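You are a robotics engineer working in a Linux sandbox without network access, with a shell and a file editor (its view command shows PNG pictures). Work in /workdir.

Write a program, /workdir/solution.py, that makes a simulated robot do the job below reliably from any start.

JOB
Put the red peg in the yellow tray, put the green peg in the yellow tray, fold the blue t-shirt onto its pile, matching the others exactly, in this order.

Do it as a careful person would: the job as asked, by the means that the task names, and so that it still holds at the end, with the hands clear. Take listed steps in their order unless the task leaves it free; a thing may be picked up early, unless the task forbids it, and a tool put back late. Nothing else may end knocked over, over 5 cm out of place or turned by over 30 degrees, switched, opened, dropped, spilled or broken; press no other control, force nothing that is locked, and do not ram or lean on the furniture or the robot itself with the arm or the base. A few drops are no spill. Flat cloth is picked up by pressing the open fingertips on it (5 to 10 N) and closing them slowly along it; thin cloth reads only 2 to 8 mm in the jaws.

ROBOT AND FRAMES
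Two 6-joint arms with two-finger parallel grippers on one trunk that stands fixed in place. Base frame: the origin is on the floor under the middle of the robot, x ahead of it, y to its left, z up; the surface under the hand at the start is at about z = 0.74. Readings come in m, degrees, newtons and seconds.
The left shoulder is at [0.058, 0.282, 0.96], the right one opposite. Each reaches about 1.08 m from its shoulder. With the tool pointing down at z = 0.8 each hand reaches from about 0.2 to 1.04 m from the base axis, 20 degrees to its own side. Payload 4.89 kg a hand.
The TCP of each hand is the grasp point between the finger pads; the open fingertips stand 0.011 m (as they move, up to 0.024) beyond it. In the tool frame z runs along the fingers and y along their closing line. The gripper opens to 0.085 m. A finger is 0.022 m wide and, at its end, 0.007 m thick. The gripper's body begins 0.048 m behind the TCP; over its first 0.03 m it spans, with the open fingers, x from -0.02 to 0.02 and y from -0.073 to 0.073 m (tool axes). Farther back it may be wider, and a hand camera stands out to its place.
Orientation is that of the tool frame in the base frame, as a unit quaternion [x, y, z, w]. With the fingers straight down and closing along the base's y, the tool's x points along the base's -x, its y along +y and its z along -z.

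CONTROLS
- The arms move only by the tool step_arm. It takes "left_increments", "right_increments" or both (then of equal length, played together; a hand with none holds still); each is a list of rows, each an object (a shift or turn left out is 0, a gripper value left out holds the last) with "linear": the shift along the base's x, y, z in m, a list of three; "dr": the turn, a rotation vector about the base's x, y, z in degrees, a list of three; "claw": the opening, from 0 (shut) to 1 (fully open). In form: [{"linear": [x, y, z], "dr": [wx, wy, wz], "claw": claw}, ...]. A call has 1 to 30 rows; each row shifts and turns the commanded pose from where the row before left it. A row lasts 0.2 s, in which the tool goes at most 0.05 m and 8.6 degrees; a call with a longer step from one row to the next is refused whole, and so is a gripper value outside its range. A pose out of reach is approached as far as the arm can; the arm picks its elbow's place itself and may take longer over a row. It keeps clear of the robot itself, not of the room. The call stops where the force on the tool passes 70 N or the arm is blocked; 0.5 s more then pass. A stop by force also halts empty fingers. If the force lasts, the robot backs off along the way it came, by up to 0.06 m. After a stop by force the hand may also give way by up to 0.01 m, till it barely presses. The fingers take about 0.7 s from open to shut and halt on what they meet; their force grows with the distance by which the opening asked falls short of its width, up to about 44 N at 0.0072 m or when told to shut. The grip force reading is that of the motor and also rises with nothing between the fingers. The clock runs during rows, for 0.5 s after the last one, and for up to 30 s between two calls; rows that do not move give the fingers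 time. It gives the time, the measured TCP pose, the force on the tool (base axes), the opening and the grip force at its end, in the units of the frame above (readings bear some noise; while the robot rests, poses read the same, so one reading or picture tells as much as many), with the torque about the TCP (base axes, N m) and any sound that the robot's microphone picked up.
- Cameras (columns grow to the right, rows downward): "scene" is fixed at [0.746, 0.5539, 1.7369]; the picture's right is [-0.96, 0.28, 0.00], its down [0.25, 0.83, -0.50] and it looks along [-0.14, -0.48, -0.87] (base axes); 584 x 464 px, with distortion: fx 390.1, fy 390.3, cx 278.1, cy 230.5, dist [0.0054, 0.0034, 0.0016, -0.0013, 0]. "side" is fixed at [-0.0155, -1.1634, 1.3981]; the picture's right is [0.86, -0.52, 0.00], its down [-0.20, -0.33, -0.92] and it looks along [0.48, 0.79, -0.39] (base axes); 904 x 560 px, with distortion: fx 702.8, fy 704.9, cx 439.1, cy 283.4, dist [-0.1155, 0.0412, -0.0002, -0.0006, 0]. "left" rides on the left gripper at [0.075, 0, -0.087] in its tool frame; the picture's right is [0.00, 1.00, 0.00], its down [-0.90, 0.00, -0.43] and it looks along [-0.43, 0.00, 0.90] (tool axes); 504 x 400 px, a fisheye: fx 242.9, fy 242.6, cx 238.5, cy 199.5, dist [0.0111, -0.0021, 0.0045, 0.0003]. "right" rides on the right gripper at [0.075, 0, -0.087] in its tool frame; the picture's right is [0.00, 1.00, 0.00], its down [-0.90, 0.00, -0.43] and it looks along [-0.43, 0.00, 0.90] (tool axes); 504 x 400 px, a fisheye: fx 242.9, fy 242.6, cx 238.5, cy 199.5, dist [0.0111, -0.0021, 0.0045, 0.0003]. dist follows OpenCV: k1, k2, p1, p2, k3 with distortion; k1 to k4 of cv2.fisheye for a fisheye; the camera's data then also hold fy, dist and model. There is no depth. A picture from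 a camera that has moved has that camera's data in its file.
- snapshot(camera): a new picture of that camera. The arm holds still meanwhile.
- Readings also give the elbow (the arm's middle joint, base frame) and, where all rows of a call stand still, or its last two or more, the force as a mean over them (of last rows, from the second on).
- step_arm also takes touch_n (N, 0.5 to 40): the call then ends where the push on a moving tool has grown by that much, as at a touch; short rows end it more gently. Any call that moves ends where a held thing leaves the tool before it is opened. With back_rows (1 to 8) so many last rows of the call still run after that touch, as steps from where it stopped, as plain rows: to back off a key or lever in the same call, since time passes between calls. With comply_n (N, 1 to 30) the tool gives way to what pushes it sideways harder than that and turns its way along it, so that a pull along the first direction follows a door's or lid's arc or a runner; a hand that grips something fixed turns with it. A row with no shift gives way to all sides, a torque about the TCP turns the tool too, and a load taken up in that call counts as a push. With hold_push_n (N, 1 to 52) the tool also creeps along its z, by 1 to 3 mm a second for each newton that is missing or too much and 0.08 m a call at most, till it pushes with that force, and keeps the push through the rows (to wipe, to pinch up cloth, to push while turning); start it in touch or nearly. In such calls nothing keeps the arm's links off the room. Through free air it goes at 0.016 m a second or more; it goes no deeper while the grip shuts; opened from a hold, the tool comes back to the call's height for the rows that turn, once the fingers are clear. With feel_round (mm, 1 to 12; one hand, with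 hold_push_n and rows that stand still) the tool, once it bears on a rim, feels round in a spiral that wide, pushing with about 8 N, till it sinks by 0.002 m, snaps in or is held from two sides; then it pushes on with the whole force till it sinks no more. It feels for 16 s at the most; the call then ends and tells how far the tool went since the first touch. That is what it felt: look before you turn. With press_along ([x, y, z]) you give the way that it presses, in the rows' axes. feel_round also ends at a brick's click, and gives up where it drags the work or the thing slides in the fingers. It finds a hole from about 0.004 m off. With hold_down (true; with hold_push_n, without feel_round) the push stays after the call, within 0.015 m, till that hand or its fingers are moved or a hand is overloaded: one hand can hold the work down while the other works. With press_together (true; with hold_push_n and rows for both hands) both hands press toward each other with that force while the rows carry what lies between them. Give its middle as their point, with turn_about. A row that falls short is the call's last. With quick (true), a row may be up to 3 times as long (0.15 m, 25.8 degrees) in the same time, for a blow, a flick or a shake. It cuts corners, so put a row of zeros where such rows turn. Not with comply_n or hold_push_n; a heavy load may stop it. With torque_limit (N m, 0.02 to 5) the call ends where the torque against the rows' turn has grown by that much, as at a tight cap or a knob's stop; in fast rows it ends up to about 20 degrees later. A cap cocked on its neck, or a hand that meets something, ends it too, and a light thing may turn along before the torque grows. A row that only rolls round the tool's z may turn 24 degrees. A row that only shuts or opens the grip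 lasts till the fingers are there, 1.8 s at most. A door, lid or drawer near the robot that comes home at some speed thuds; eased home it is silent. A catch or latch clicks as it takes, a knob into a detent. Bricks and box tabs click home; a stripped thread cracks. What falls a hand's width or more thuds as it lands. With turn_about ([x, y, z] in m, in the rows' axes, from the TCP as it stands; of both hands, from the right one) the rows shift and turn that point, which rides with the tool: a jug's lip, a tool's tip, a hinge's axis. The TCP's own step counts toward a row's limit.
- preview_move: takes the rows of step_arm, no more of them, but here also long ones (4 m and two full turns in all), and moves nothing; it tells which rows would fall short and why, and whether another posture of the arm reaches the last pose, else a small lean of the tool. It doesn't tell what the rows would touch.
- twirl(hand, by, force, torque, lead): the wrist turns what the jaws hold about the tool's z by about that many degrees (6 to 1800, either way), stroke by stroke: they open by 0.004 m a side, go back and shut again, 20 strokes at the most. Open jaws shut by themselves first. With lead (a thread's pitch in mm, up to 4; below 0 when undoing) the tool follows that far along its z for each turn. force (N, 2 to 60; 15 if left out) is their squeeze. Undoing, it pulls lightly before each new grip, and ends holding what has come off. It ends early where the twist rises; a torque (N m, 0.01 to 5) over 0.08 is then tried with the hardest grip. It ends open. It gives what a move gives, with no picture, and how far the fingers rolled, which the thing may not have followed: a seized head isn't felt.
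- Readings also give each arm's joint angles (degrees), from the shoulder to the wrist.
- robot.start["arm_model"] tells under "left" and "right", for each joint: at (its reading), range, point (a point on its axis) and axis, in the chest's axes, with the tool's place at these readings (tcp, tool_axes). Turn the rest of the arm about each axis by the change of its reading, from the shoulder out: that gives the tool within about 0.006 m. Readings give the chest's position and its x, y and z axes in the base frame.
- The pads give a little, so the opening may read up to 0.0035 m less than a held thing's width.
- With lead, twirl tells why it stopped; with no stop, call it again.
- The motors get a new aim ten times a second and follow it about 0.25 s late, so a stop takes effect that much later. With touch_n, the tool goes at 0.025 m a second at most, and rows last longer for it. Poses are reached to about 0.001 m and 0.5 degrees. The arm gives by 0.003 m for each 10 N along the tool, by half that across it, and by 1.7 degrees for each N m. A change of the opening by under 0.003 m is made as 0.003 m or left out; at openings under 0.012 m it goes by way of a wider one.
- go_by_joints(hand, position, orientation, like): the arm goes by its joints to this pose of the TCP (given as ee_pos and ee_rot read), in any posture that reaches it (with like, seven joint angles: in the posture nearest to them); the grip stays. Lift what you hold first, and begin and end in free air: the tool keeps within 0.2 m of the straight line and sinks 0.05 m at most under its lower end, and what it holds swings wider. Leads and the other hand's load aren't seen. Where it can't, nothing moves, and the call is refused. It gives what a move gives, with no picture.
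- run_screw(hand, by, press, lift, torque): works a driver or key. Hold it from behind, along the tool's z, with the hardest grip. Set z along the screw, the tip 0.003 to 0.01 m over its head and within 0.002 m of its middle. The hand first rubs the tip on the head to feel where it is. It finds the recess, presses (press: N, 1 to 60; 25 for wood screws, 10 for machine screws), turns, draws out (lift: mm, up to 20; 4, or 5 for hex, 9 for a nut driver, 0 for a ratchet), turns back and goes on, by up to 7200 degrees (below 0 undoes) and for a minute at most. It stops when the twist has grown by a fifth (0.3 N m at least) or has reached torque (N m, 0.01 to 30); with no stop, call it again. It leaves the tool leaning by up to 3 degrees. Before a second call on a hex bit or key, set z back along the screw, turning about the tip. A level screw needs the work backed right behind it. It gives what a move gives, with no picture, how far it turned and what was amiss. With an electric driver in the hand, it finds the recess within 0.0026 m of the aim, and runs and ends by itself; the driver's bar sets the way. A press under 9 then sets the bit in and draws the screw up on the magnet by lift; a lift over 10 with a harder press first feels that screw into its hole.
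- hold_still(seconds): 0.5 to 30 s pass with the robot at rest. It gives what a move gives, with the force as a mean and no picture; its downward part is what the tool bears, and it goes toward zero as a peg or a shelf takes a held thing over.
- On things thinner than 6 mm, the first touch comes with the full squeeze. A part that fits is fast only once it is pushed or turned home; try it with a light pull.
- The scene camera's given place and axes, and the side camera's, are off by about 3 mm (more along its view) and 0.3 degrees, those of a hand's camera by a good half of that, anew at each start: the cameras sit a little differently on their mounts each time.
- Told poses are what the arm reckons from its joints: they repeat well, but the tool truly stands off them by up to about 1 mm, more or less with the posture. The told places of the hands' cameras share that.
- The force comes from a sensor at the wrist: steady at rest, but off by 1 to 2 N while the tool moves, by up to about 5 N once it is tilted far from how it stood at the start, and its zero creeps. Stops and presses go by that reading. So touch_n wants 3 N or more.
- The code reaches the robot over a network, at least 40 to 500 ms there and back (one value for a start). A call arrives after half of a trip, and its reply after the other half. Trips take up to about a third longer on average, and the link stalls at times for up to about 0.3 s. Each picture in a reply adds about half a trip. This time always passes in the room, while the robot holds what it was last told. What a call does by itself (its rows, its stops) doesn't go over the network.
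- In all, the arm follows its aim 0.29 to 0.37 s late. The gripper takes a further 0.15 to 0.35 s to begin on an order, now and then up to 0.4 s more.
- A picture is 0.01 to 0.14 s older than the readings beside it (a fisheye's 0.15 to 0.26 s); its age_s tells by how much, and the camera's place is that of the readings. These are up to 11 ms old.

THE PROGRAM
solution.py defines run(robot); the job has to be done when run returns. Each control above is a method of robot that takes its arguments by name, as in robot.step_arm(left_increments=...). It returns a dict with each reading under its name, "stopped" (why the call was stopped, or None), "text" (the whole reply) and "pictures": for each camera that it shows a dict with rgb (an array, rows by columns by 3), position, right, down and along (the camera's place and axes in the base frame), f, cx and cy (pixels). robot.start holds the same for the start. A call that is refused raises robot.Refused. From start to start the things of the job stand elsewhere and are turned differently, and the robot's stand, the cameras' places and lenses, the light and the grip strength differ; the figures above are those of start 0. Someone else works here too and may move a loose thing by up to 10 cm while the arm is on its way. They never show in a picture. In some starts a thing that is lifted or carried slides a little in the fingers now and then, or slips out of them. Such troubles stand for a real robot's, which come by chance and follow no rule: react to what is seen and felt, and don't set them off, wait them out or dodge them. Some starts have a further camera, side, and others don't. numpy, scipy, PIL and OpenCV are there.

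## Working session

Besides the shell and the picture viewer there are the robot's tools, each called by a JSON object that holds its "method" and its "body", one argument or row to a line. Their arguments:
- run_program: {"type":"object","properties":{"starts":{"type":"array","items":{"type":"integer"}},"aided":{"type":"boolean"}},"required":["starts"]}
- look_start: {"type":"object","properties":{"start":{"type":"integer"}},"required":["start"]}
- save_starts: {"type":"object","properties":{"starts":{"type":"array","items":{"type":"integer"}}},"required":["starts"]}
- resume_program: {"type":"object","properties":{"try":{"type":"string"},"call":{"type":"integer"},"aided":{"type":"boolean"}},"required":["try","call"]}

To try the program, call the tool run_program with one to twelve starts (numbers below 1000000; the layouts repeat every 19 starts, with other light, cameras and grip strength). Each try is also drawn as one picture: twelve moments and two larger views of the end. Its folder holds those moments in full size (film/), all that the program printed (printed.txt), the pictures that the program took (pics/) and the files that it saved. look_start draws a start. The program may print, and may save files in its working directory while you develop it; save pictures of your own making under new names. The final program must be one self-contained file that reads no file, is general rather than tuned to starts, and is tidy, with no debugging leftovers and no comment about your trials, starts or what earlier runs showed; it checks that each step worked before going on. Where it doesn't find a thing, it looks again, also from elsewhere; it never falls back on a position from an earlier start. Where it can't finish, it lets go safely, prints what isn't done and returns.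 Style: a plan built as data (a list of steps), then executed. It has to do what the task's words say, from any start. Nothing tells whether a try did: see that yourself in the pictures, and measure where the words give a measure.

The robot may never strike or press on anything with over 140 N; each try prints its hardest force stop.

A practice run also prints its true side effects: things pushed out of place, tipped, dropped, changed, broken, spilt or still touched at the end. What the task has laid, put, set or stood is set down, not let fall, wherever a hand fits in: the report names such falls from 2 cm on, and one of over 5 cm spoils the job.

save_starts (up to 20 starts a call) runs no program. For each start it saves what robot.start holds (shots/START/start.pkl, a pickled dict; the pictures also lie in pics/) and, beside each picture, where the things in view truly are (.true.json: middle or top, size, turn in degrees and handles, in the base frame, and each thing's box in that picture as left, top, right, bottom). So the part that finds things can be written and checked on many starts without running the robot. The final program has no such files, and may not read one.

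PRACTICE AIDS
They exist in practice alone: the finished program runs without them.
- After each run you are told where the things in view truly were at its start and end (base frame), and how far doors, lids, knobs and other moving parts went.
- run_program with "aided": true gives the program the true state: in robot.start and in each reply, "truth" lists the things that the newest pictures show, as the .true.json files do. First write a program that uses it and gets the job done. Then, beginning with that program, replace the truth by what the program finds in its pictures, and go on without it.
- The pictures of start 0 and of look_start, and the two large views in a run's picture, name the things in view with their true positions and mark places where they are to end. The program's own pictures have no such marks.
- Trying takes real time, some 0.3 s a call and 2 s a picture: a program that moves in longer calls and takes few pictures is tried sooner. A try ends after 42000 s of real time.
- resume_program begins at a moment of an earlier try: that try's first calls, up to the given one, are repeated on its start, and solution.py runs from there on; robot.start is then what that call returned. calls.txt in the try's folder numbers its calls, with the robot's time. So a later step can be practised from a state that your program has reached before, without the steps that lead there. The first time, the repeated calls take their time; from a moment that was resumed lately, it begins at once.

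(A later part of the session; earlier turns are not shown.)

```bash
cd /workdir && ls runs | tail -12 && ls runs/011_start0 runs/011_start0/pics && cat runs/011_start0/log.txt | cut -c1-220
```

```text
010_start0
010_start1
010_start12
010_start3
010_start4
010_start7
011_start0
011_start1
011_start13
011_start14
011_start4
011_start5
runs/011_start0:
calls.txt
film
film.png
log.txt
pics
printed.txt
solution.py

runs/011_start0/pics:
000_left.json
000_left.png
000_right.json
000_right.png
000_scene.json
000_scene.png
000_side.json
000_side.png
002_left.json
002_left.png
003_right.json
003_right.png
005_left.json
005_left.png
006_right.json
006_right.png
009_left.json
009_left.png
021_left.json
021_left.png
022_right.json
022_right.png
024_right.json
024_right.png
032_right.json
032_right.png
040_left.json
040_left.png
041_right.json
041_right.png
043_left.json
043_left.png
044_right.json
044_right.png
046_left.json
046_left.png
058_left.json
058_left.png
059_right.json
059_right.png
062_right.json
062_right.png
069_right.json
069_right.png
078_left.json
078_left.png
079_right.json
079_right.png
081_left.json
081_left.png
082_right.json
082_right.png
083_side.json
083_side.png
091_right.json
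091_right.png
092_side.json
092_side.png
098_side.json
098_side.png
103_left.json
103_left.png
104_right.json
104_right.png
105_side.json
105_side.png
111_side.json
111_side.png
116_left.json
116_left.png
117_right.json
117_right.png
118_side.json
118_side.png
123_side.json
123_side.png
126_left.json
126_left.png
127_right.json
127_right.png
128_side.json
128_side.png
132_left.json
132_left.png
133_right.json
133_right.png
135_side.json
135_side.png
139_left.json
139_left.png
140_right.json
140_right.png
141_side.json
141_side.png
146_left.json
146_left.png
147_right.json
147_right.png
148_side.json
148_side.png
1 [overview<search<survey] t=2.6 rows=9 wall=5 stop=None | l [0.57, 0.25, 1.33] Fz 0.0 w 0.0852 ff 0.1 | r [0.569, -0.33, 1.33] Fz -0.3 w 0.0852 ff 0.2
     T [[0.611, -0.001, 0.767], [0.553, 0.109, 0.75], [0.649, -0.08, 0.771], [0.55, 0.338, 0.741]] [0.744, 0.006, 0.742] 0.43 0.796 [[0.539, 0.346, 0.741], [0.384, 0.19, 0.751], [0.52, -0.224, 0.771], [0.74, -0.204, 0.75
2 snap left
3 snap right
survey [ 0.295  1.052  0.74  -0.85 ] Box([0.7812, -0.4425], -90.0, [0.13, 0.1175]) Box([0.5095, -0.4473], 1.1, [0.3538, 0.2803])
4 [overview<search<put_peg_in_tray] t=4.1 rows=1 wall=3 stop=None | l [0.57, 0.25, 1.33] Fz 0.1 w 0.0852 ff 0.0 | r [0.57, -0.33, 1.33] Fz -0.5 w 0.0852 ff 0.1
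5 snap left
6 snap right
7 [aim_at_peg<take_peg<put_peg_in_tray] t=7.5 rows=11 wall=7 stop=None | l [0.703, 0.397, 0.91] Fz -0.2 w 0.0852 ff 0.1 | r [0.57, -0.33, 1.33] Fz 0.1 w 0.0852 ff 0.1
8 snap left
   peg red Box([0.7029, 0.3976], 87.8, [0.0706, 0.0235]) -> Box([0.7079, 0.3992], 88.9, [0.0752, 0.0212])
9 [take_peg<put_peg_in_tray] t=9.1 rows=3 wall=4 stop=None | l [0.708, 0.399, 0.812] Fz 0.1 w 0.0464 ff 0.0 | r [0.57, -0.33, 1.33] Fz 0.2 w 0.0852 ff 0.1
10 [take_peg<put_peg_in_tray] t=11.7 rows=1 wall=6 stop=None | l [0.708, 0.4, 0.766] Fz -0.1 w 0.0464 ff 0.0 | r [0.57, -0.33, 1.33] Fz -0.5 w 0.0852 ff 0.1
11 [take_peg<put_peg_in_tray] t=13.5 rows=1 wall=5 stop=None | l [0.708, 0.4, 0.766] Fz -0.3 w 0.0176 ff 44.2 | r [0.57, -0.33, 1.33] Fz -0.4 w 0.0852 ff 0.1
   spot [ 8.54999868e-01 -5.55111512e-17] 27.847582198600787
12 [carry_peg<put_peg_down<pass_peg_on] t=17.6 rows=16 wall=11 stop=None | l [0.855, 0.0, 0.796] Fz 0.4 w 0.0176 ff 43.6 | r [0.57, -0.33, 1.33] Fz 0.5 w 0.0852 ff 0.0
13 [put_peg_down<pass_peg_on<put_peg_in_tray] t=20.1 rows=1 wall=6 stop=stopped in row 1 (left hand): the force on the tool changed by as much as was asked; the commanded pose now lies on the row's line, as far along as 
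   SHORT 0.002 
14 [let_go<put_peg_down<pass_peg_on] t=21.5 rows=1 wall=4 stop=None | l [0.854, 0.0, 0.767] Fz 0.9 w 0.03 ff 0.0 | r [0.57, -0.33, 1.33] Fz 0.3 w 0.0852 ff 0.0
15 [let_go<put_peg_down<pass_peg_on] t=23.4 rows=6 wall=4 stop=None | l [0.854, 0.0, 0.93] Fz 0.4 w 0.0852 ff 0.0 | r [0.57, -0.33, 1.33] Fz 0.7 w 0.0852 ff 0.0
16 [overview<search<put_peg_in_tray] t=26.6 rows=12 wall=6 stop=None | l [0.57, 0.249, 1.329] Fz -0.3 w 0.0852 ff 0.0 | r [0.57, -0.33, 1.33] Fz -0.1 w 0.0852 ff 0.0
17 snap left
18 snap right
19 [aim_at_peg<take_peg<put_peg_in_tray] t=30.5 rows=13 wall=6 stop=None | l [0.57, 0.25, 1.329] Fz 0.1 w 0.0852 ff 0.0 | r [0.848, 0.0, 0.91] Fz 0.7 w 0.0852 ff 0.0
20 snap right
   peg red Box([0.85, 0.0], 26.6, [0.0716, 0.0268]) -> Box([0.8559, -0.0008], 26.1, [0.0779, 0.0224])
21 [take_peg<put_peg_in_tray] t=32.0 rows=3 wall=3 stop=None | l [0.57, 0.249, 1.329] Fz 0.2 w 0.0852 ff 0.2 | r [0.855, -0.0, 0.812] Fz 0.7 w 0.0464 ff 0.1
22 [take_peg<put_peg_in_tray] t=34.6 rows=1 wall=6 stop=None | l [0.57, 0.249, 1.329] Fz 0.2 w 0.0852 ff 0.0 | r [0.855, -0.001, 0.767] Fz 0.7 w 0.046 ff 0.0
23 [take_peg<put_peg_in_tray] t=36.4 rows=1 wall=4 stop=None | l [0.57, 0.249, 1.329] Fz 0.2 w 0.0852 ff 0.0 | r [0.855, -0.001, 0.767] Fz 0.5 w 0.0176 ff 43.5
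24 [carry_peg<lay_peg_in_tray<put_peg_in_tray] t=39.8 rows=13 wall=8 stop=None | l [0.57, 0.249, 1.329] Fz -0.4 w 0.0852 ff 0.1 | r [0.8, -0.302, 0.81] Fz 0.3 w 0.0176 ff 43.7
25 [tray_in_place<lay_peg_in_tray<put_peg_in_tray] t=41.6 rows=5 wall=5 stop=None | l [0.57, 0.25, 1.329] Fz -0.2 w 0.0852 ff 0.1 | r [0.845, -0.442, 0.81] Fz 0.5 w 0.0176 ff 44.0
26 snap right
   tray Box([0.7812, -0.4425], -90.0, [0.13, 0.1175]) -> [(Box([0.7792, -0.4415], -90.0, [0.134, 0.112]), np.float64(1.0))]
27 [carry_peg<put_peg_down<lay_peg_in_tray] t=43.4 rows=4 wall=4 stop=None | l [0.57, 0.249, 1.329] Fz 0.1 w 0.0852 ff 0.1 | r [0.78, -0.466, 0.81] Fz -0.5 w 0.0176 ff 43.6
28 [put_peg_down<lay_peg_in_tray<put_peg_in_tray] t=46.2 rows=1 wall=7 stop=stopped in row 1 (right hand): the force on the tool changed by as much as was asked; the commanded pose now lies on the row's line, as far alon
   SHORT 0.002 
29 [let_go<put_peg_down<lay_peg_in_tray] t=47.6 rows=1 wall=4 stop=None | l [0.57, 0.25, 1.329] Fz 0.1 w 0.0852 ff 0.0 | r [0.78, -0.466, 0.771] Fz 0.7 w 0.03 ff 0.2
30 [let_go<put_peg_down<lay_peg_in_tray] t=50.0 rows=5 wall=4 stop=None | l [0.57, 0.25, 1.329] Fz 0.2 w 0.0852 ff 0.1 | r [0.78, -0.466, 0.93] Fz 0.0 w 0.0852 ff 0.1
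31 [overview<search<put_peg_in_tray] t=52.8 rows=10 wall=5 stop=None | l [0.571, 0.249, 1.33] Fz -0.7 w 0.0852 ff 0.1 | r [0.57, -0.33, 1.329] Fz 0.3 w 0.0852 ff 0.1
32 snap left
33 snap right
34 [overview<search<put_peg_in_tray] t=54.3 rows=1 wall=2 stop=None | l [0.57, 0.249, 1.33] Fz -0.6 w 0.0852 ff 0.2 | r [0.57, -0.33, 1.33] Fz 0.0 w 0.0852 ff 0.1
35 snap left
36 snap right
37 [aim_at_peg<take_peg<put_peg_in_tray] t=57.7 rows=11 wall=6 stop=None | l [0.767, 0.422, 0.91] Fz 1.1 w 0.0852 ff 0.0 | r [0.57, -0.33, 1.33] Fz 0.2 w 0.0852 ff 0.1
38 snap left
   peg green Box([0.7674, 0.4229], -55.5, [0.0688, 0.0234]) -> Box([0.7698, 0.4276], -57.2, [0.0756, 0.0223])
39 [take_peg<put_peg_in_tray] t=59.3 rows=3 wall=3 stop=None | l [0.77, 0.427, 0.812] Fz 0.5 w 0.0464 ff 0.0 | r [0.57, -0.33, 1.33] Fz 0.8 w 0.0852 ff 0.0
40 [take_peg<put_peg_in_tray] t=61.9 rows=1 wall=5 stop=None | l [0.769, 0.427, 0.767] Fz -0.2 w 0.0464 ff 0.1 | r [0.57, -0.33, 1.33] Fz 0.8 w 0.0852 ff 0.1
41 [take_peg<put_peg_in_tray] t=63.5 rows=1 wall=3 stop=None | l [0.769, 0.427, 0.766] Fz 0.3 w 0.0176 ff 44.1 | r [0.57, -0.33, 1.33] Fz 0.9 w 0.0852 ff 0.1
   spot [ 0.82999987 -0.025     ] 27.157238527867534
42 [carry_peg<put_peg_down<pass_peg_on] t=67.8 rows=17 wall=12 stop=None | l [0.83, -0.026, 0.795] Fz -0.4 w 0.0176 ff 43.5 | r [0.57, -0.33, 1.33] Fz 0.7 w 0.0852 ff 0.0
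43 [put_peg_down<pass_peg_on<put_peg_in_tray] t=70.0 rows=1 wall=7 stop=stopped in row 1 (left hand): the force on the tool changed by as much as was asked; the commanded pose now lies on the row's line, as far along as 
   SHORT 0.002 
44 [let_go<put_peg_down<pass_peg_on] t=71.4 rows=1 wall=3 stop=None | l [0.83, -0.026, 0.767] Fz 0.5 w 0.0292 ff 0.2 | r [0.57, -0.33, 1.33] Fz 0.7 w 0.0852 ff 0.1
45 [let_go<put_peg_down<pass_peg_on] t=73.3 rows=6 wall=4 stop=None | l [0.83, -0.026, 0.931] Fz -0.4 w 0.0852 ff 0.0 | r [0.57, -0.33, 1.33] Fz 0.5 w 0.0852 ff 0.1
46 [overview<search<put_peg_in_tray] t=76.7 rows=12 wall=7 stop=None | l [0.57, 0.25, 1.33] Fz -0.4 w 0.0852 ff 0.1 | r [0.57, -0.33, 1.33] Fz 0.2 w 0.0852 ff 0.1
47 snap left
48 snap right
49 [aim_at_peg<take_peg<put_peg_in_tray] t=80.4 rows=12 wall=6 stop=None | l [0.57, 0.25, 1.33] Fz 0.1 w 0.0852 ff 0.1 | r [0.827, -0.025, 0.91] Fz 1.5 w 0.0852 ff 0.1
50 snap right
   peg green Box([0.8285, -0.0249], 22.5, [0.0677, 0.0225]) -> Box([0.8314, -0.0274], 27.4, [0.0757, 0.0215])
51 [take_peg<put_peg_in_tray] t=81.9 rows=3 wall=3 stop=None | l [0.57, 0.25, 1.329] Fz 0.8 w 0.0852 ff 0.1 | r [0.831, -0.028, 0.812] Fz 0.9 w 0.046 ff 0.0
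52 [take_peg<put_peg_in_tray] t=84.5 rows=1 wall=5 stop=None | l [0.57, 0.25, 1.329] Fz 0.6 w 0.0852 ff 0.0 | r [0.83, -0.028, 0.767] Fz 0.8 w 0.046 ff 0.2
53 [take_peg<put_peg_in_tray] t=86.1 rows=1 wall=4 stop=None | l [0.57, 0.25, 1.329] Fz 0.7 w 0.0852 ff 0.0 | r [0.83, -0.028, 0.766] Fz 1.1 w 0.018 ff 43.8
54 [carry_peg<lay_peg_in_tray<put_peg_in_tray] t=89.3 rows=12 wall=9 stop=None | l [0.57, 0.25, 1.329] Fz 0.3 w 0.0852 ff 0.1 | r [0.799, -0.304, 0.81] Fz 0.1 w 0.018 ff 43.6
55 [tray_in_place<lay_peg_in_tray<put_peg_in_tray] t=91.1 rows=5 wall=4 stop=None | l [0.57, 0.25, 1.33] Fz 0.7 w 0.0852 ff 0.0 | r [0.845, -0.444, 0.809] Fz 0.5 w 0.018 ff 43.8
56 snap right
   tray Box([0.78, -0.4438], -90.0, [0.1275, 0.12]) -> [(Box([0.78, -0.4418], -90.0, [0.132, 0.112]), np.float64(1.0))]
57 [carry_peg<put_peg_down<lay_peg_in_tray] t=92.9 rows=4 wall=4 stop=None | l [0.57, 0.25, 1.329] Fz 0.0 w 0.0852 ff 0.2 | r [0.78, -0.42, 0.81] Fz 0.3 w 0.018 ff 44.1
58 [put_peg_down<lay_peg_in_tray<put_peg_in_tray] t=95.8 rows=1 wall=8 stop=stopped in row 1 (right hand): the force on the tool changed by as much as was asked; the commanded pose now lies on the row's line, as far alon
   SHORT 0.002 
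59 [let_go<put_peg_down<lay_peg_in_tray] t=97.2 rows=1 wall=3 stop=None | l [0.57, 0.25, 1.33] Fz 0.2 w 0.0852 ff 0.1 | r [0.78, -0.42, 0.77] Fz 0.4 w 0.0304 ff 0.0
60 [let_go<put_peg_down<lay_peg_in_tray] t=99.7 rows=5 wall=5 stop=None | l [0.57, 0.25, 1.33] Fz -0.1 w 0.0852 ff 0.1 | r [0.78, -0.42, 0.93] Fz 0.1 w 0.0852 ff 0.0
61 [overview<search<put_peg_in_tray] t=102.5 rows=10 wall=5 stop=None | l [0.569, 0.249, 1.33] Fz -0.3 w 0.0852 ff 0.0 | r [0.569, -0.33, 1.33] Fz 0.6 w 0.0852 ff 0.0
62 snap left
63 snap right
STAGE spread_shirt
64 [overview<look_at_shirt<spread_shirt] t=104.1 rows=2 wall=3 stop=None | l [0.6, 0.299, 1.331] Fz 0.0 w 0.0852 ff 0.1 | r [0.6, -0.279, 1.33] Fz 0.3 w 0.0852 ff 0.1
65 snap left
66 snap right
67 snap side
   heap [ 0.738 -0.   ] 9.7 0.52
   pinch {'left': ([0.635, 0.2], 10, 0), 'right': ([0.727, -0.147], 10, 0)}
68 [pinch<spread_shirt] t=108.2 rows=12 wall=7 stop=None | l [0.634, 0.2, 0.804] Fz 0.9 w 0.0404 ff 0.1 | r [0.728, -0.146, 0.803] Fz 0.4 w 0.04 ff 0.0
69 [pinch<spread_shirt] t=111.7 rows=4 wall=89 stop=None | l [0.634, 0.199, 0.767] Fz 8.3 w 0.0028 ff 43.6 | r [0.728, -0.146, 0.767] Fz 7.9 w 0.0036 ff 43.8
     T [[0.613, 0.003, 0.767], [0.553, 0.112, 0.75], [0.651, -0.077, 0.771], [0.57, 0.328, 0.741]] [0.741, 0.003, 0.742] 0.42 0.796 [[0.549, 0.345, 0.742], [0.384, 0.193, 0.752], [0.524, -0.223, 0.772], [0.744, -0.188, 0
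70 [carry<spread_shirt] t=118.3 rows=29 wall=423 stop=None | l [0.814, 0.228, 0.993] Fz 0.7 w 0.0028 ff 43.3 | r [0.857, -0.077, 1.021] Fz 0.2 w 0.0032 ff 43.5
     T [[0.335, 0.242, 0.742], [0.433, -0.091, 0.741], [0.881, -0.107, 0.783], [0.846, 0.233, 0.83]] [0.901, 0.043, 0.931] 0.63 1.014 [[0.84, 0.246, 0.952], [0.335, 0.242, 0.742], [0.38, -0.141, 0.744], [0.891, -0.099, 0
71 [release<spread_shirt] t=120.3 rows=3 wall=71 stop=None | l [0.814, 0.228, 0.992] Fz 0.5 w 0.0028 ff 43.8 | r [0.827, -0.086, 1.088] Fz 0.5 w 0.0404 ff 0.0
     T [[0.332, 0.242, 0.742], [0.435, -0.091, 0.741], [0.874, -0.115, 0.746], [0.846, 0.242, 0.83]] [0.921, 0.178, 0.789] 0.68 0.985 [[0.92, 0.217, 0.86], [0.332, 0.242, 0.742], [0.382, -0.141, 0.747], [0.92, -0.081, 0.
72 [spread_shirt] t=122.7 rows=8 wall=56 stop=None | l [0.814, 0.228, 0.992] Fz -0.3 w 0.0028 ff 44.0 | r [0.495, 0.036, 1.08] Fz -0.5 w 0.0852 ff 0.0
     T [[0.332, 0.242, 0.742], [0.435, -0.091, 0.741], [0.874, -0.115, 0.746], [0.845, 0.241, 0.83]] [0.92, 0.178, 0.789] 0.68 0.985 [[0.918, 0.22, 0.859], [0.332, 0.242, 0.742], [0.382, -0.141, 0.747], [0.92, -0.081, 0.
73 snap right
     T [[0.332, 0.242, 0.742], [0.435, -0.091, 0.741], [0.874, -0.115, 0.746], [0.845, 0.24, 0.83]] [0.92, 0.178, 0.789] 0.68 0.985 [[0.918, 0.22, 0.859], [0.332, 0.242, 0.742], [0.382, -0.141, 0.747], [0.92, -0.081, 0.7
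74 snap side
   pinch {'right': ([0.358, 0.213], 6, 0)}
75 [pinch<spread_shirt] t=125.5 rows=8 wall=60 stop=None | l [0.814, 0.228, 0.992] Fz -0.1 w 0.0028 ff 43.7 | r [0.357, 0.213, 0.804] Fz 1.0 w 0.0396 ff 0.1
     T [[0.332, 0.242, 0.742], [0.435, -0.091, 0.741], [0.874, -0.115, 0.746], [0.845, 0.24, 0.83]] [0.92, 0.178, 0.789] 0.68 0.985 [[0.919, 0.219, 0.859], [0.332, 0.242, 0.742], [0.382, -0.141, 0.747], [0.92, -0.081, 0.
76 [pinch<spread_shirt] t=132.2 rows=4 wall=191 stop=None | l [0.814, 0.228, 0.992] Fz -0.1 w 0.0028 ff 43.8 | r [0.358, 0.213, 0.767] Fz 8.8 w 0.0028 ff 11.6
     T [[0.336, 0.228, 0.741], [0.435, -0.091, 0.741], [0.874, -0.115, 0.746], [0.845, 0.242, 0.83]] [0.92, 0.178, 0.789] 0.68 0.985 [[0.918, 0.22, 0.859], [0.336, 0.228, 0.741], [0.384, -0.136, 0.745], [0.92, -0.081, 0.
77 [carry<hang_and_lay<spread_shirt] t=137.4 rows=21 wall=130 stop=None | l [0.954, 0.334, 1.326] Fz -0.6 w 0.0024 ff 43.8 | r [0.953, -0.21, 1.325] Fz 0.1 w 0.0024 ff 10.3
     T [[0.973, -0.227, 1.28], [0.99, -0.188, 0.868], [1.035, 0.295, 0.762], [0.974, 0.326, 1.166]] [0.964, 0.396, 1.108] 0.15 1.319 [[0.949, 0.419, 1.04], [0.964, -0.231, 1.314], [0.976, -0.228, 1.294], [0.987, 0.41, 1.
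78 snap side
     T [[0.973, -0.227, 1.281], [0.984, -0.191, 0.868], [1.035, 0.294, 0.763], [0.974, 0.325, 1.166]] [0.964, 0.396, 1.108] 0.15 1.319 [[0.942, 0.413, 1.044], [0.964, -0.231, 1.314], [0.976, -0.228, 1.294], [0.986, 0.41,
79 [carry<hang_and_lay<spread_shirt] t=142.6 rows=21 wall=151 stop=None | l [0.37, 0.333, 0.772] Fz 1.0 w 0.0024 ff 43.8 | r [0.371, -0.206, 0.771] Fz 2.2 w 0.0024 ff 9.7
     T [[0.384, -0.232, 0.742], [0.812, -0.196, 0.748], [0.916, 0.302, 0.752], [0.492, 0.309, 0.743]] [0.566, 0.419, 0.742] 0.84 0.765 [[0.926, 0.294, 0.75], [0.361, 0.36, 0.754], [0.365, -0.231, 0.749], [0.838, -0.196, 
80 [release<hang_and_lay<spread_shirt] t=144.7 rows=3 wall=46 stop=None | l [0.37, 0.333, 0.841] Fz -0.7 w 0.0356 ff 0.1 | r [0.37, -0.207, 0.84] Fz -0.1 w 0.0356 ff 0.1
     T [[0.385, -0.234, 0.742], [0.812, -0.196, 0.748], [0.916, 0.303, 0.752], [0.492, 0.309, 0.743]] [0.567, 0.419, 0.742] 0.85 0.765 [[0.926, 0.294, 0.75], [0.359, 0.364, 0.748], [0.361, -0.23, 0.752], [0.838, -0.196, 
STAGE fold_first_side
81 [overview<look_at_shirt<fold_first_side] t=147.9 rows=12 wall=8 stop=None | l [0.6, 0.298, 1.33] Fz -0.3 w 0.0852 ff 0.0 | r [0.6, -0.28, 1.33] Fz 0.1 w 0.0852 ff 0.0
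82 snap left
83 snap right
84 snap side
   print [array([-0.21801657,  0.00940947])]
   flat [0.563 0.41 ] 95.5 0.91 side 93.3 [-0.641 -0.203] 0.291
   pinch {'left': ([0.718, 0.387], 92, 0), 'right': ([0.742, -0.191], 92, 0)}
85 [pinch<fold_first_side] t=151.8 rows=12 wall=8 stop=None | l [0.718, 0.386, 0.804] Fz 1.0 w 0.0404 ff 0.1 | r [0.743, -0.191, 0.802] Fz 1.1 w 0.0396 ff 0.1
86 [pinch<fold_first_side] t=158.5 rows=4 wall=183 stop=None | l [0.719, 0.385, 0.767] Fz 9.4 w 0.0036 ff 12.9 | r [0.743, -0.19, 0.767] Fz 8.7 w 0.0036 ff 16.3
     T [[0.399, -0.248, 0.742], [0.794, -0.2, 0.748], [0.909, 0.309, 0.752], [0.496, 0.308, 0.742]] [0.584, 0.423, 0.742] 0.85 0.766 [[0.919, 0.301, 0.75], [0.369, 0.368, 0.749], [0.378, -0.248, 0.753], [0.818, -0.204, 0
87 [carry<hang_and_lay<fold_first_side] t=162.4 rows=15 wall=104 stop=None | l [0.968, 0.371, 1.282] Fz -0.3 w 0.0036 ff 13.0 | r [0.968, -0.202, 1.28] Fz -0.2 w 0.0036 ff 15.0
     T [[0.986, -0.246, 0.912], [1.006, -0.207, 1.222], [1.03, 0.323, 1.075], [1.02, 0.294, 0.769]] [0.986, 0.416, 1.126] 0.15 1.274 [[0.987, 0.426, 1.064], [0.971, 0.432, 1.202], [0.974, -0.245, 0.89], [0.986, -0.246, 0
88 snap side
     T [[0.989, -0.246, 0.912], [1.006, -0.207, 1.222], [1.019, 0.323, 1.074], [1.015, 0.294, 0.769]] [0.986, 0.416, 1.126] 0.15 1.274 [[0.983, 0.425, 1.064], [0.972, 0.432, 1.202], [0.976, -0.245, 0.89], [0.989, -0.246,
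89 [carry<hang_and_lay<fold_first_side] t=167.4 rows=20 wall=161 stop=None | l [0.427, 0.37, 0.775] Fz 1.1 w 0.0036 ff 13.1 | r [0.428, -0.199, 0.774] Fz 1.4 w 0.0036 ff 15.5
     T [[0.779, -0.251, 0.749], [0.485, -0.211, 0.756], [0.625, 0.319, 0.754], [0.916, 0.297, 0.747]] [0.559, 0.418, 0.742] 0.73 0.786 [[0.925, 0.288, 0.748], [0.421, 0.4, 0.752], [0.422, -0.222, 0.744], [0.791, -0.25, 0
90 [release<hang_and_lay<fold_first_side] t=169.4 rows=3 wall=43 stop=None | l [0.42, 0.37, 0.844] Fz -0.3 w 0.0348 ff 0.0 | r [0.421, -0.199, 0.843] Fz 0.2 w 0.0356 ff 0.2
     T [[0.78, -0.251, 0.748], [0.491, -0.21, 0.753], [0.626, 0.319, 0.754], [0.916, 0.297, 0.747]] [0.56, 0.419, 0.742] 0.73 0.783 [[0.925, 0.288, 0.748], [0.423, 0.403, 0.749], [0.421, -0.226, 0.742], [0.791, -0.25, 0.
STAGE fold_second_side
91 [overview<look_at_shirt<fold_second_side] t=172.4 rows=11 wall=6 stop=None | l [0.6, 0.298, 1.33] Fz -0.1 w 0.0852 ff 0.1 | r [0.602, -0.28, 1.329] Fz 0.2 w 0.0852 ff 0.0
92 snap left
93 snap right
94 snap side
   one side [0.557 0.411] 90.5 0.95 fold 90.0 [ 0.001 -0.112] sleeve [-0.157 -0.161] corner [-0.634 -0.048] 0.25
   pinch {'left': ([0.886, 0.253], 90, 0), 'right': ([0.773, -0.224], 90, 0)}
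95 [pinch<fold_second_side] t=176.4 rows=13 wall=7 stop=None | l [0.888, 0.252, 0.803] Fz 0.5 w 0.04 ff 0.1 | r [0.775, -0.224, 0.803] Fz 0.6 w 0.04 ff 0.0
96 [pinch<fold_second_side] t=183.1 rows=4 wall=240 stop=None | l [0.889, 0.252, 0.768] Fz 10.1 w 0.004 ff 9.0 | r [0.775, -0.223, 0.766] Fz 9.0 w 0.0032 ff 43.8
     T [[0.775, -0.248, 0.759], [0.507, -0.212, 0.753], [0.639, 0.315, 0.754], [0.915, 0.282, 0.741]] [0.576, 0.417, 0.742] 0.73 0.783 [[0.904, 0.303, 0.744], [0.439, 0.405, 0.747], [0.434, -0.232, 0.742], [0.783, -0.247
97 [carry<fold_over<fold_second_side] t=186.5 rows=13 wall=114 stop=None | l [0.588, 0.251, 0.783] Fz 1.0 w 0.0036 ff 9.2 | r [0.702, -0.223, 0.782] Fz 0.5 w 0.0032 ff 43.2
     T [[0.703, -0.248, 0.775], [0.507, -0.212, 0.753], [0.638, 0.317, 0.746], [0.625, 0.268, 0.778]] [0.577, 0.417, 0.742] 0.55 0.783 [[0.742, 0.384, 0.75], [0.439, 0.405, 0.747], [0.434, -0.232, 0.742], [0.735, -0.245,
98 snap side
99 [release<fold_over<fold_second_side] t=188.5 rows=3 wall=55 stop=None | l [0.579, 0.252, 0.85] Fz 0.2 w 0.0348 ff 0.0 | r [0.692, -0.224, 0.85] Fz -0.5 w 0.0352 ff 0.0
     T [[0.696, -0.248, 0.76], [0.507, -0.212, 0.753], [0.638, 0.317, 0.746], [0.627, 0.273, 0.782]] [0.577, 0.417, 0.742] 0.55 0.783 [[0.742, 0.384, 0.749], [0.439, 0.405, 0.747], [0.434, -0.232, 0.742], [0.735, -0.245,
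STAGE fold_in_half
100 [overview<look_at_shirt<fold_in_half] t=191.6 rows=11 wall=23 stop=None | l [0.601, 0.299, 1.33] Fz -0.6 w 0.0852 ff 0.0 | r [0.601, -0.28, 1.33] Fz -0.2 w 0.0852 ff 0.1
     T [[0.696, -0.248, 0.76], [0.507, -0.212, 0.753], [0.638, 0.317, 0.746], [0.627, 0.273, 0.782]] [0.577, 0.417, 0.742] 0.55 0.783 [[0.742, 0.384, 0.749], [0.439, 0.405, 0.747], [0.434, -0.232, 0.742], [0.735, -0.245,
101 snap left
102 snap right
103 snap side
   strip [0.57  0.408] 88.8 0.92 [np.float64(91.0), np.float64(90.6)] [0.    0.014] widths [[-0.149, 0.153], [-0.14, 0.144], [-0.142, 0.137], [-0.143, 0.141], [-0.138, 0.156]]
      left -0.656 -0.017
      right -0.642 0.004
   pinch {'left': ([0.72, 0.365], -89, 4), 'right': ([0.447, 0.382], -89, 4)}
104 [pinch<fold_in_half] t=196.8 rows=19 wall=13 stop=None | l [0.722, 0.364, 0.804] Fz 0.6 w 0.0396 ff 0.2 | r [0.447, 0.382, 0.804] Fz 0.0 w 0.04 ff 0.2
105 [pinch<fold_in_half] t=200.2 rows=4 wall=117 stop=None | l [0.722, 0.363, 0.768] Fz 7.1 w 0.0064 ff 23.9 | r [0.448, 0.383, 0.768] Fz 7.7 w 0.0036 ff 43.8
     T [[0.694, -0.248, 0.76], [0.507, -0.212, 0.753], [0.637, 0.321, 0.746], [0.624, 0.277, 0.787]] [0.574, 0.413, 0.745] 0.54 0.787 [[0.718, 0.395, 0.742], [0.445, 0.411, 0.741], [0.434, -0.232, 0.742], [0.735, -0.244,
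106 snap left
     T [[0.694, -0.248, 0.76], [0.507, -0.212, 0.753], [0.637, 0.321, 0.746], [0.624, 0.277, 0.788]] [0.574, 0.413, 0.745] 0.54 0.788 [[0.718, 0.395, 0.742], [0.445, 0.411, 0.741], [0.434, -0.232, 0.742], [0.735, -0.244,
107 snap right
     T [[0.694, -0.248, 0.76], [0.507, -0.212, 0.753], [0.637, 0.321, 0.746], [0.624, 0.277, 0.787]] [0.574, 0.413, 0.745] 0.54 0.787 [[0.718, 0.395, 0.742], [0.445, 0.411, 0.741], [0.434, -0.232, 0.742], [0.735, -0.244,
108 [carry<fold_over<fold_in_half] t=205.8 rows=22 wall=209 stop=None | l [0.718, -0.215, 0.789] Fz 1.4 w 0.006 ff 22.2 | r [0.466, -0.2, 0.788] Fz 2.6 w 0.0036 ff 44.1
     T [[0.67, -0.278, 0.758], [0.512, -0.236, 0.748], [0.642, -0.208, 0.756], [0.635, -0.192, 0.744]] [0.585, -0.153, 0.775] 0.26 0.797 [[0.489, 0.043, 0.769], [0.435, -0.245, 0.754], [0.726, -0.282, 0.742], [0.769, -0.
109 snap side
     T [[0.67, -0.279, 0.758], [0.512, -0.236, 0.748], [0.642, -0.208, 0.756], [0.635, -0.192, 0.744]] [0.585, -0.153, 0.775] 0.26 0.797 [[0.489, 0.043, 0.769], [0.435, -0.245, 0.754], [0.726, -0.282, 0.742], [0.769, -0.
110 [release<fold_over<fold_in_half] t=208.2 rows=3 wall=105 stop=None | l [0.697, -0.205, 0.858] Fz 0.2 w 0.0352 ff 0.1 | r [0.466, -0.215, 0.854] Fz 0.4 w 0.0356 ff 0.0
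     T [[0.665, -0.279, 0.756], [0.513, -0.237, 0.747], [0.641, -0.207, 0.757], [0.635, -0.192, 0.745]] [0.587, -0.15, 0.762] 0.26 0.8 [[0.489, 0.044, 0.768], [0.435, -0.246, 0.754], [0.724, -0.283, 0.742], [0.769, -0.00
STAGE smooth_collar
111 [overview<look_at_shirt<look_at_bundle] t=212.1 rows=15 wall=27 stop=None | l [0.601, 0.299, 1.331] Fz -0.1 w 0.0852 ff 0.0 | r [0.601, -0.279, 1.331] Fz 0.2 w 0.0852 ff 0.0
112 snap left
113 snap right
114 snap side
   bundle [-0.018 -0.028] -94.0 0.58 widths [[-0.153, 0.156], [-0.168, 0.132], [-0.082, 0.114]] lengths [[-0.002, 0.247], [-0.008, 0.279], [-0.019, 0.278], [-0.028, 0.264], [-0.034, 0.253]] print [array([ 0.169, -0.006])
115 [stroke<smooth_collar] t=216.1 rows=13 wall=22 stop=None | l [0.601, 0.298, 1.331] Fz 0.1 w 0.0852 ff 0.1 | r [0.592, -0.126, 0.79] Fz 0.9 w 0.0852 ff 0.1
     T [[0.665, -0.279, 0.756], [0.513, -0.237, 0.747], [0.641, -0.207, 0.757], [0.635, -0.192, 0.745]] [0.587, -0.15, 0.762] 0.26 0.8 [[0.489, 0.044, 0.768], [0.435, -0.246, 0.754], [0.724, -0.283, 0.742], [0.769, -0.00
116 [stroke<smooth_collar] t=219.6 rows=14 wall=130 stop=None | l [0.601, 0.298, 1.331] Fz 0.6 w 0.0852 ff 0.1 | r [0.594, -0.281, 0.81] Fz -0.2 w 0.0852 ff 0.1
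     T [[0.686, -0.378, 0.761], [0.51, -0.327, 0.749], [0.645, -0.32, 0.765], [0.64, -0.318, 0.761]] [0.594, -0.29, 0.788] 0.21 0.831 [[0.505, -0.09, 0.772], [0.429, -0.32, 0.752], [0.715, -0.386, 0.75], [0.761, -0.122, 
STAGE lay_on_pile
117 [overview<look_at_shirt<look_at_bundle] t=222.6 rows=11 wall=50 stop=None | l [0.601, 0.298, 1.331] Fz 0.5 w 0.0852 ff 0.0 | r [0.6, -0.279, 1.331] Fz 0.2 w 0.0852 ff 0.0
     T [[0.686, -0.378, 0.761], [0.51, -0.327, 0.749], [0.645, -0.32, 0.765], [0.639, -0.318, 0.761]] [0.589, -0.278, 0.776] 0.21 0.831 [[0.505, -0.09, 0.772], [0.429, -0.32, 0.752], [0.715, -0.386, 0.75], [0.761, -0.122
118 snap left
119 snap right
120 snap side
```

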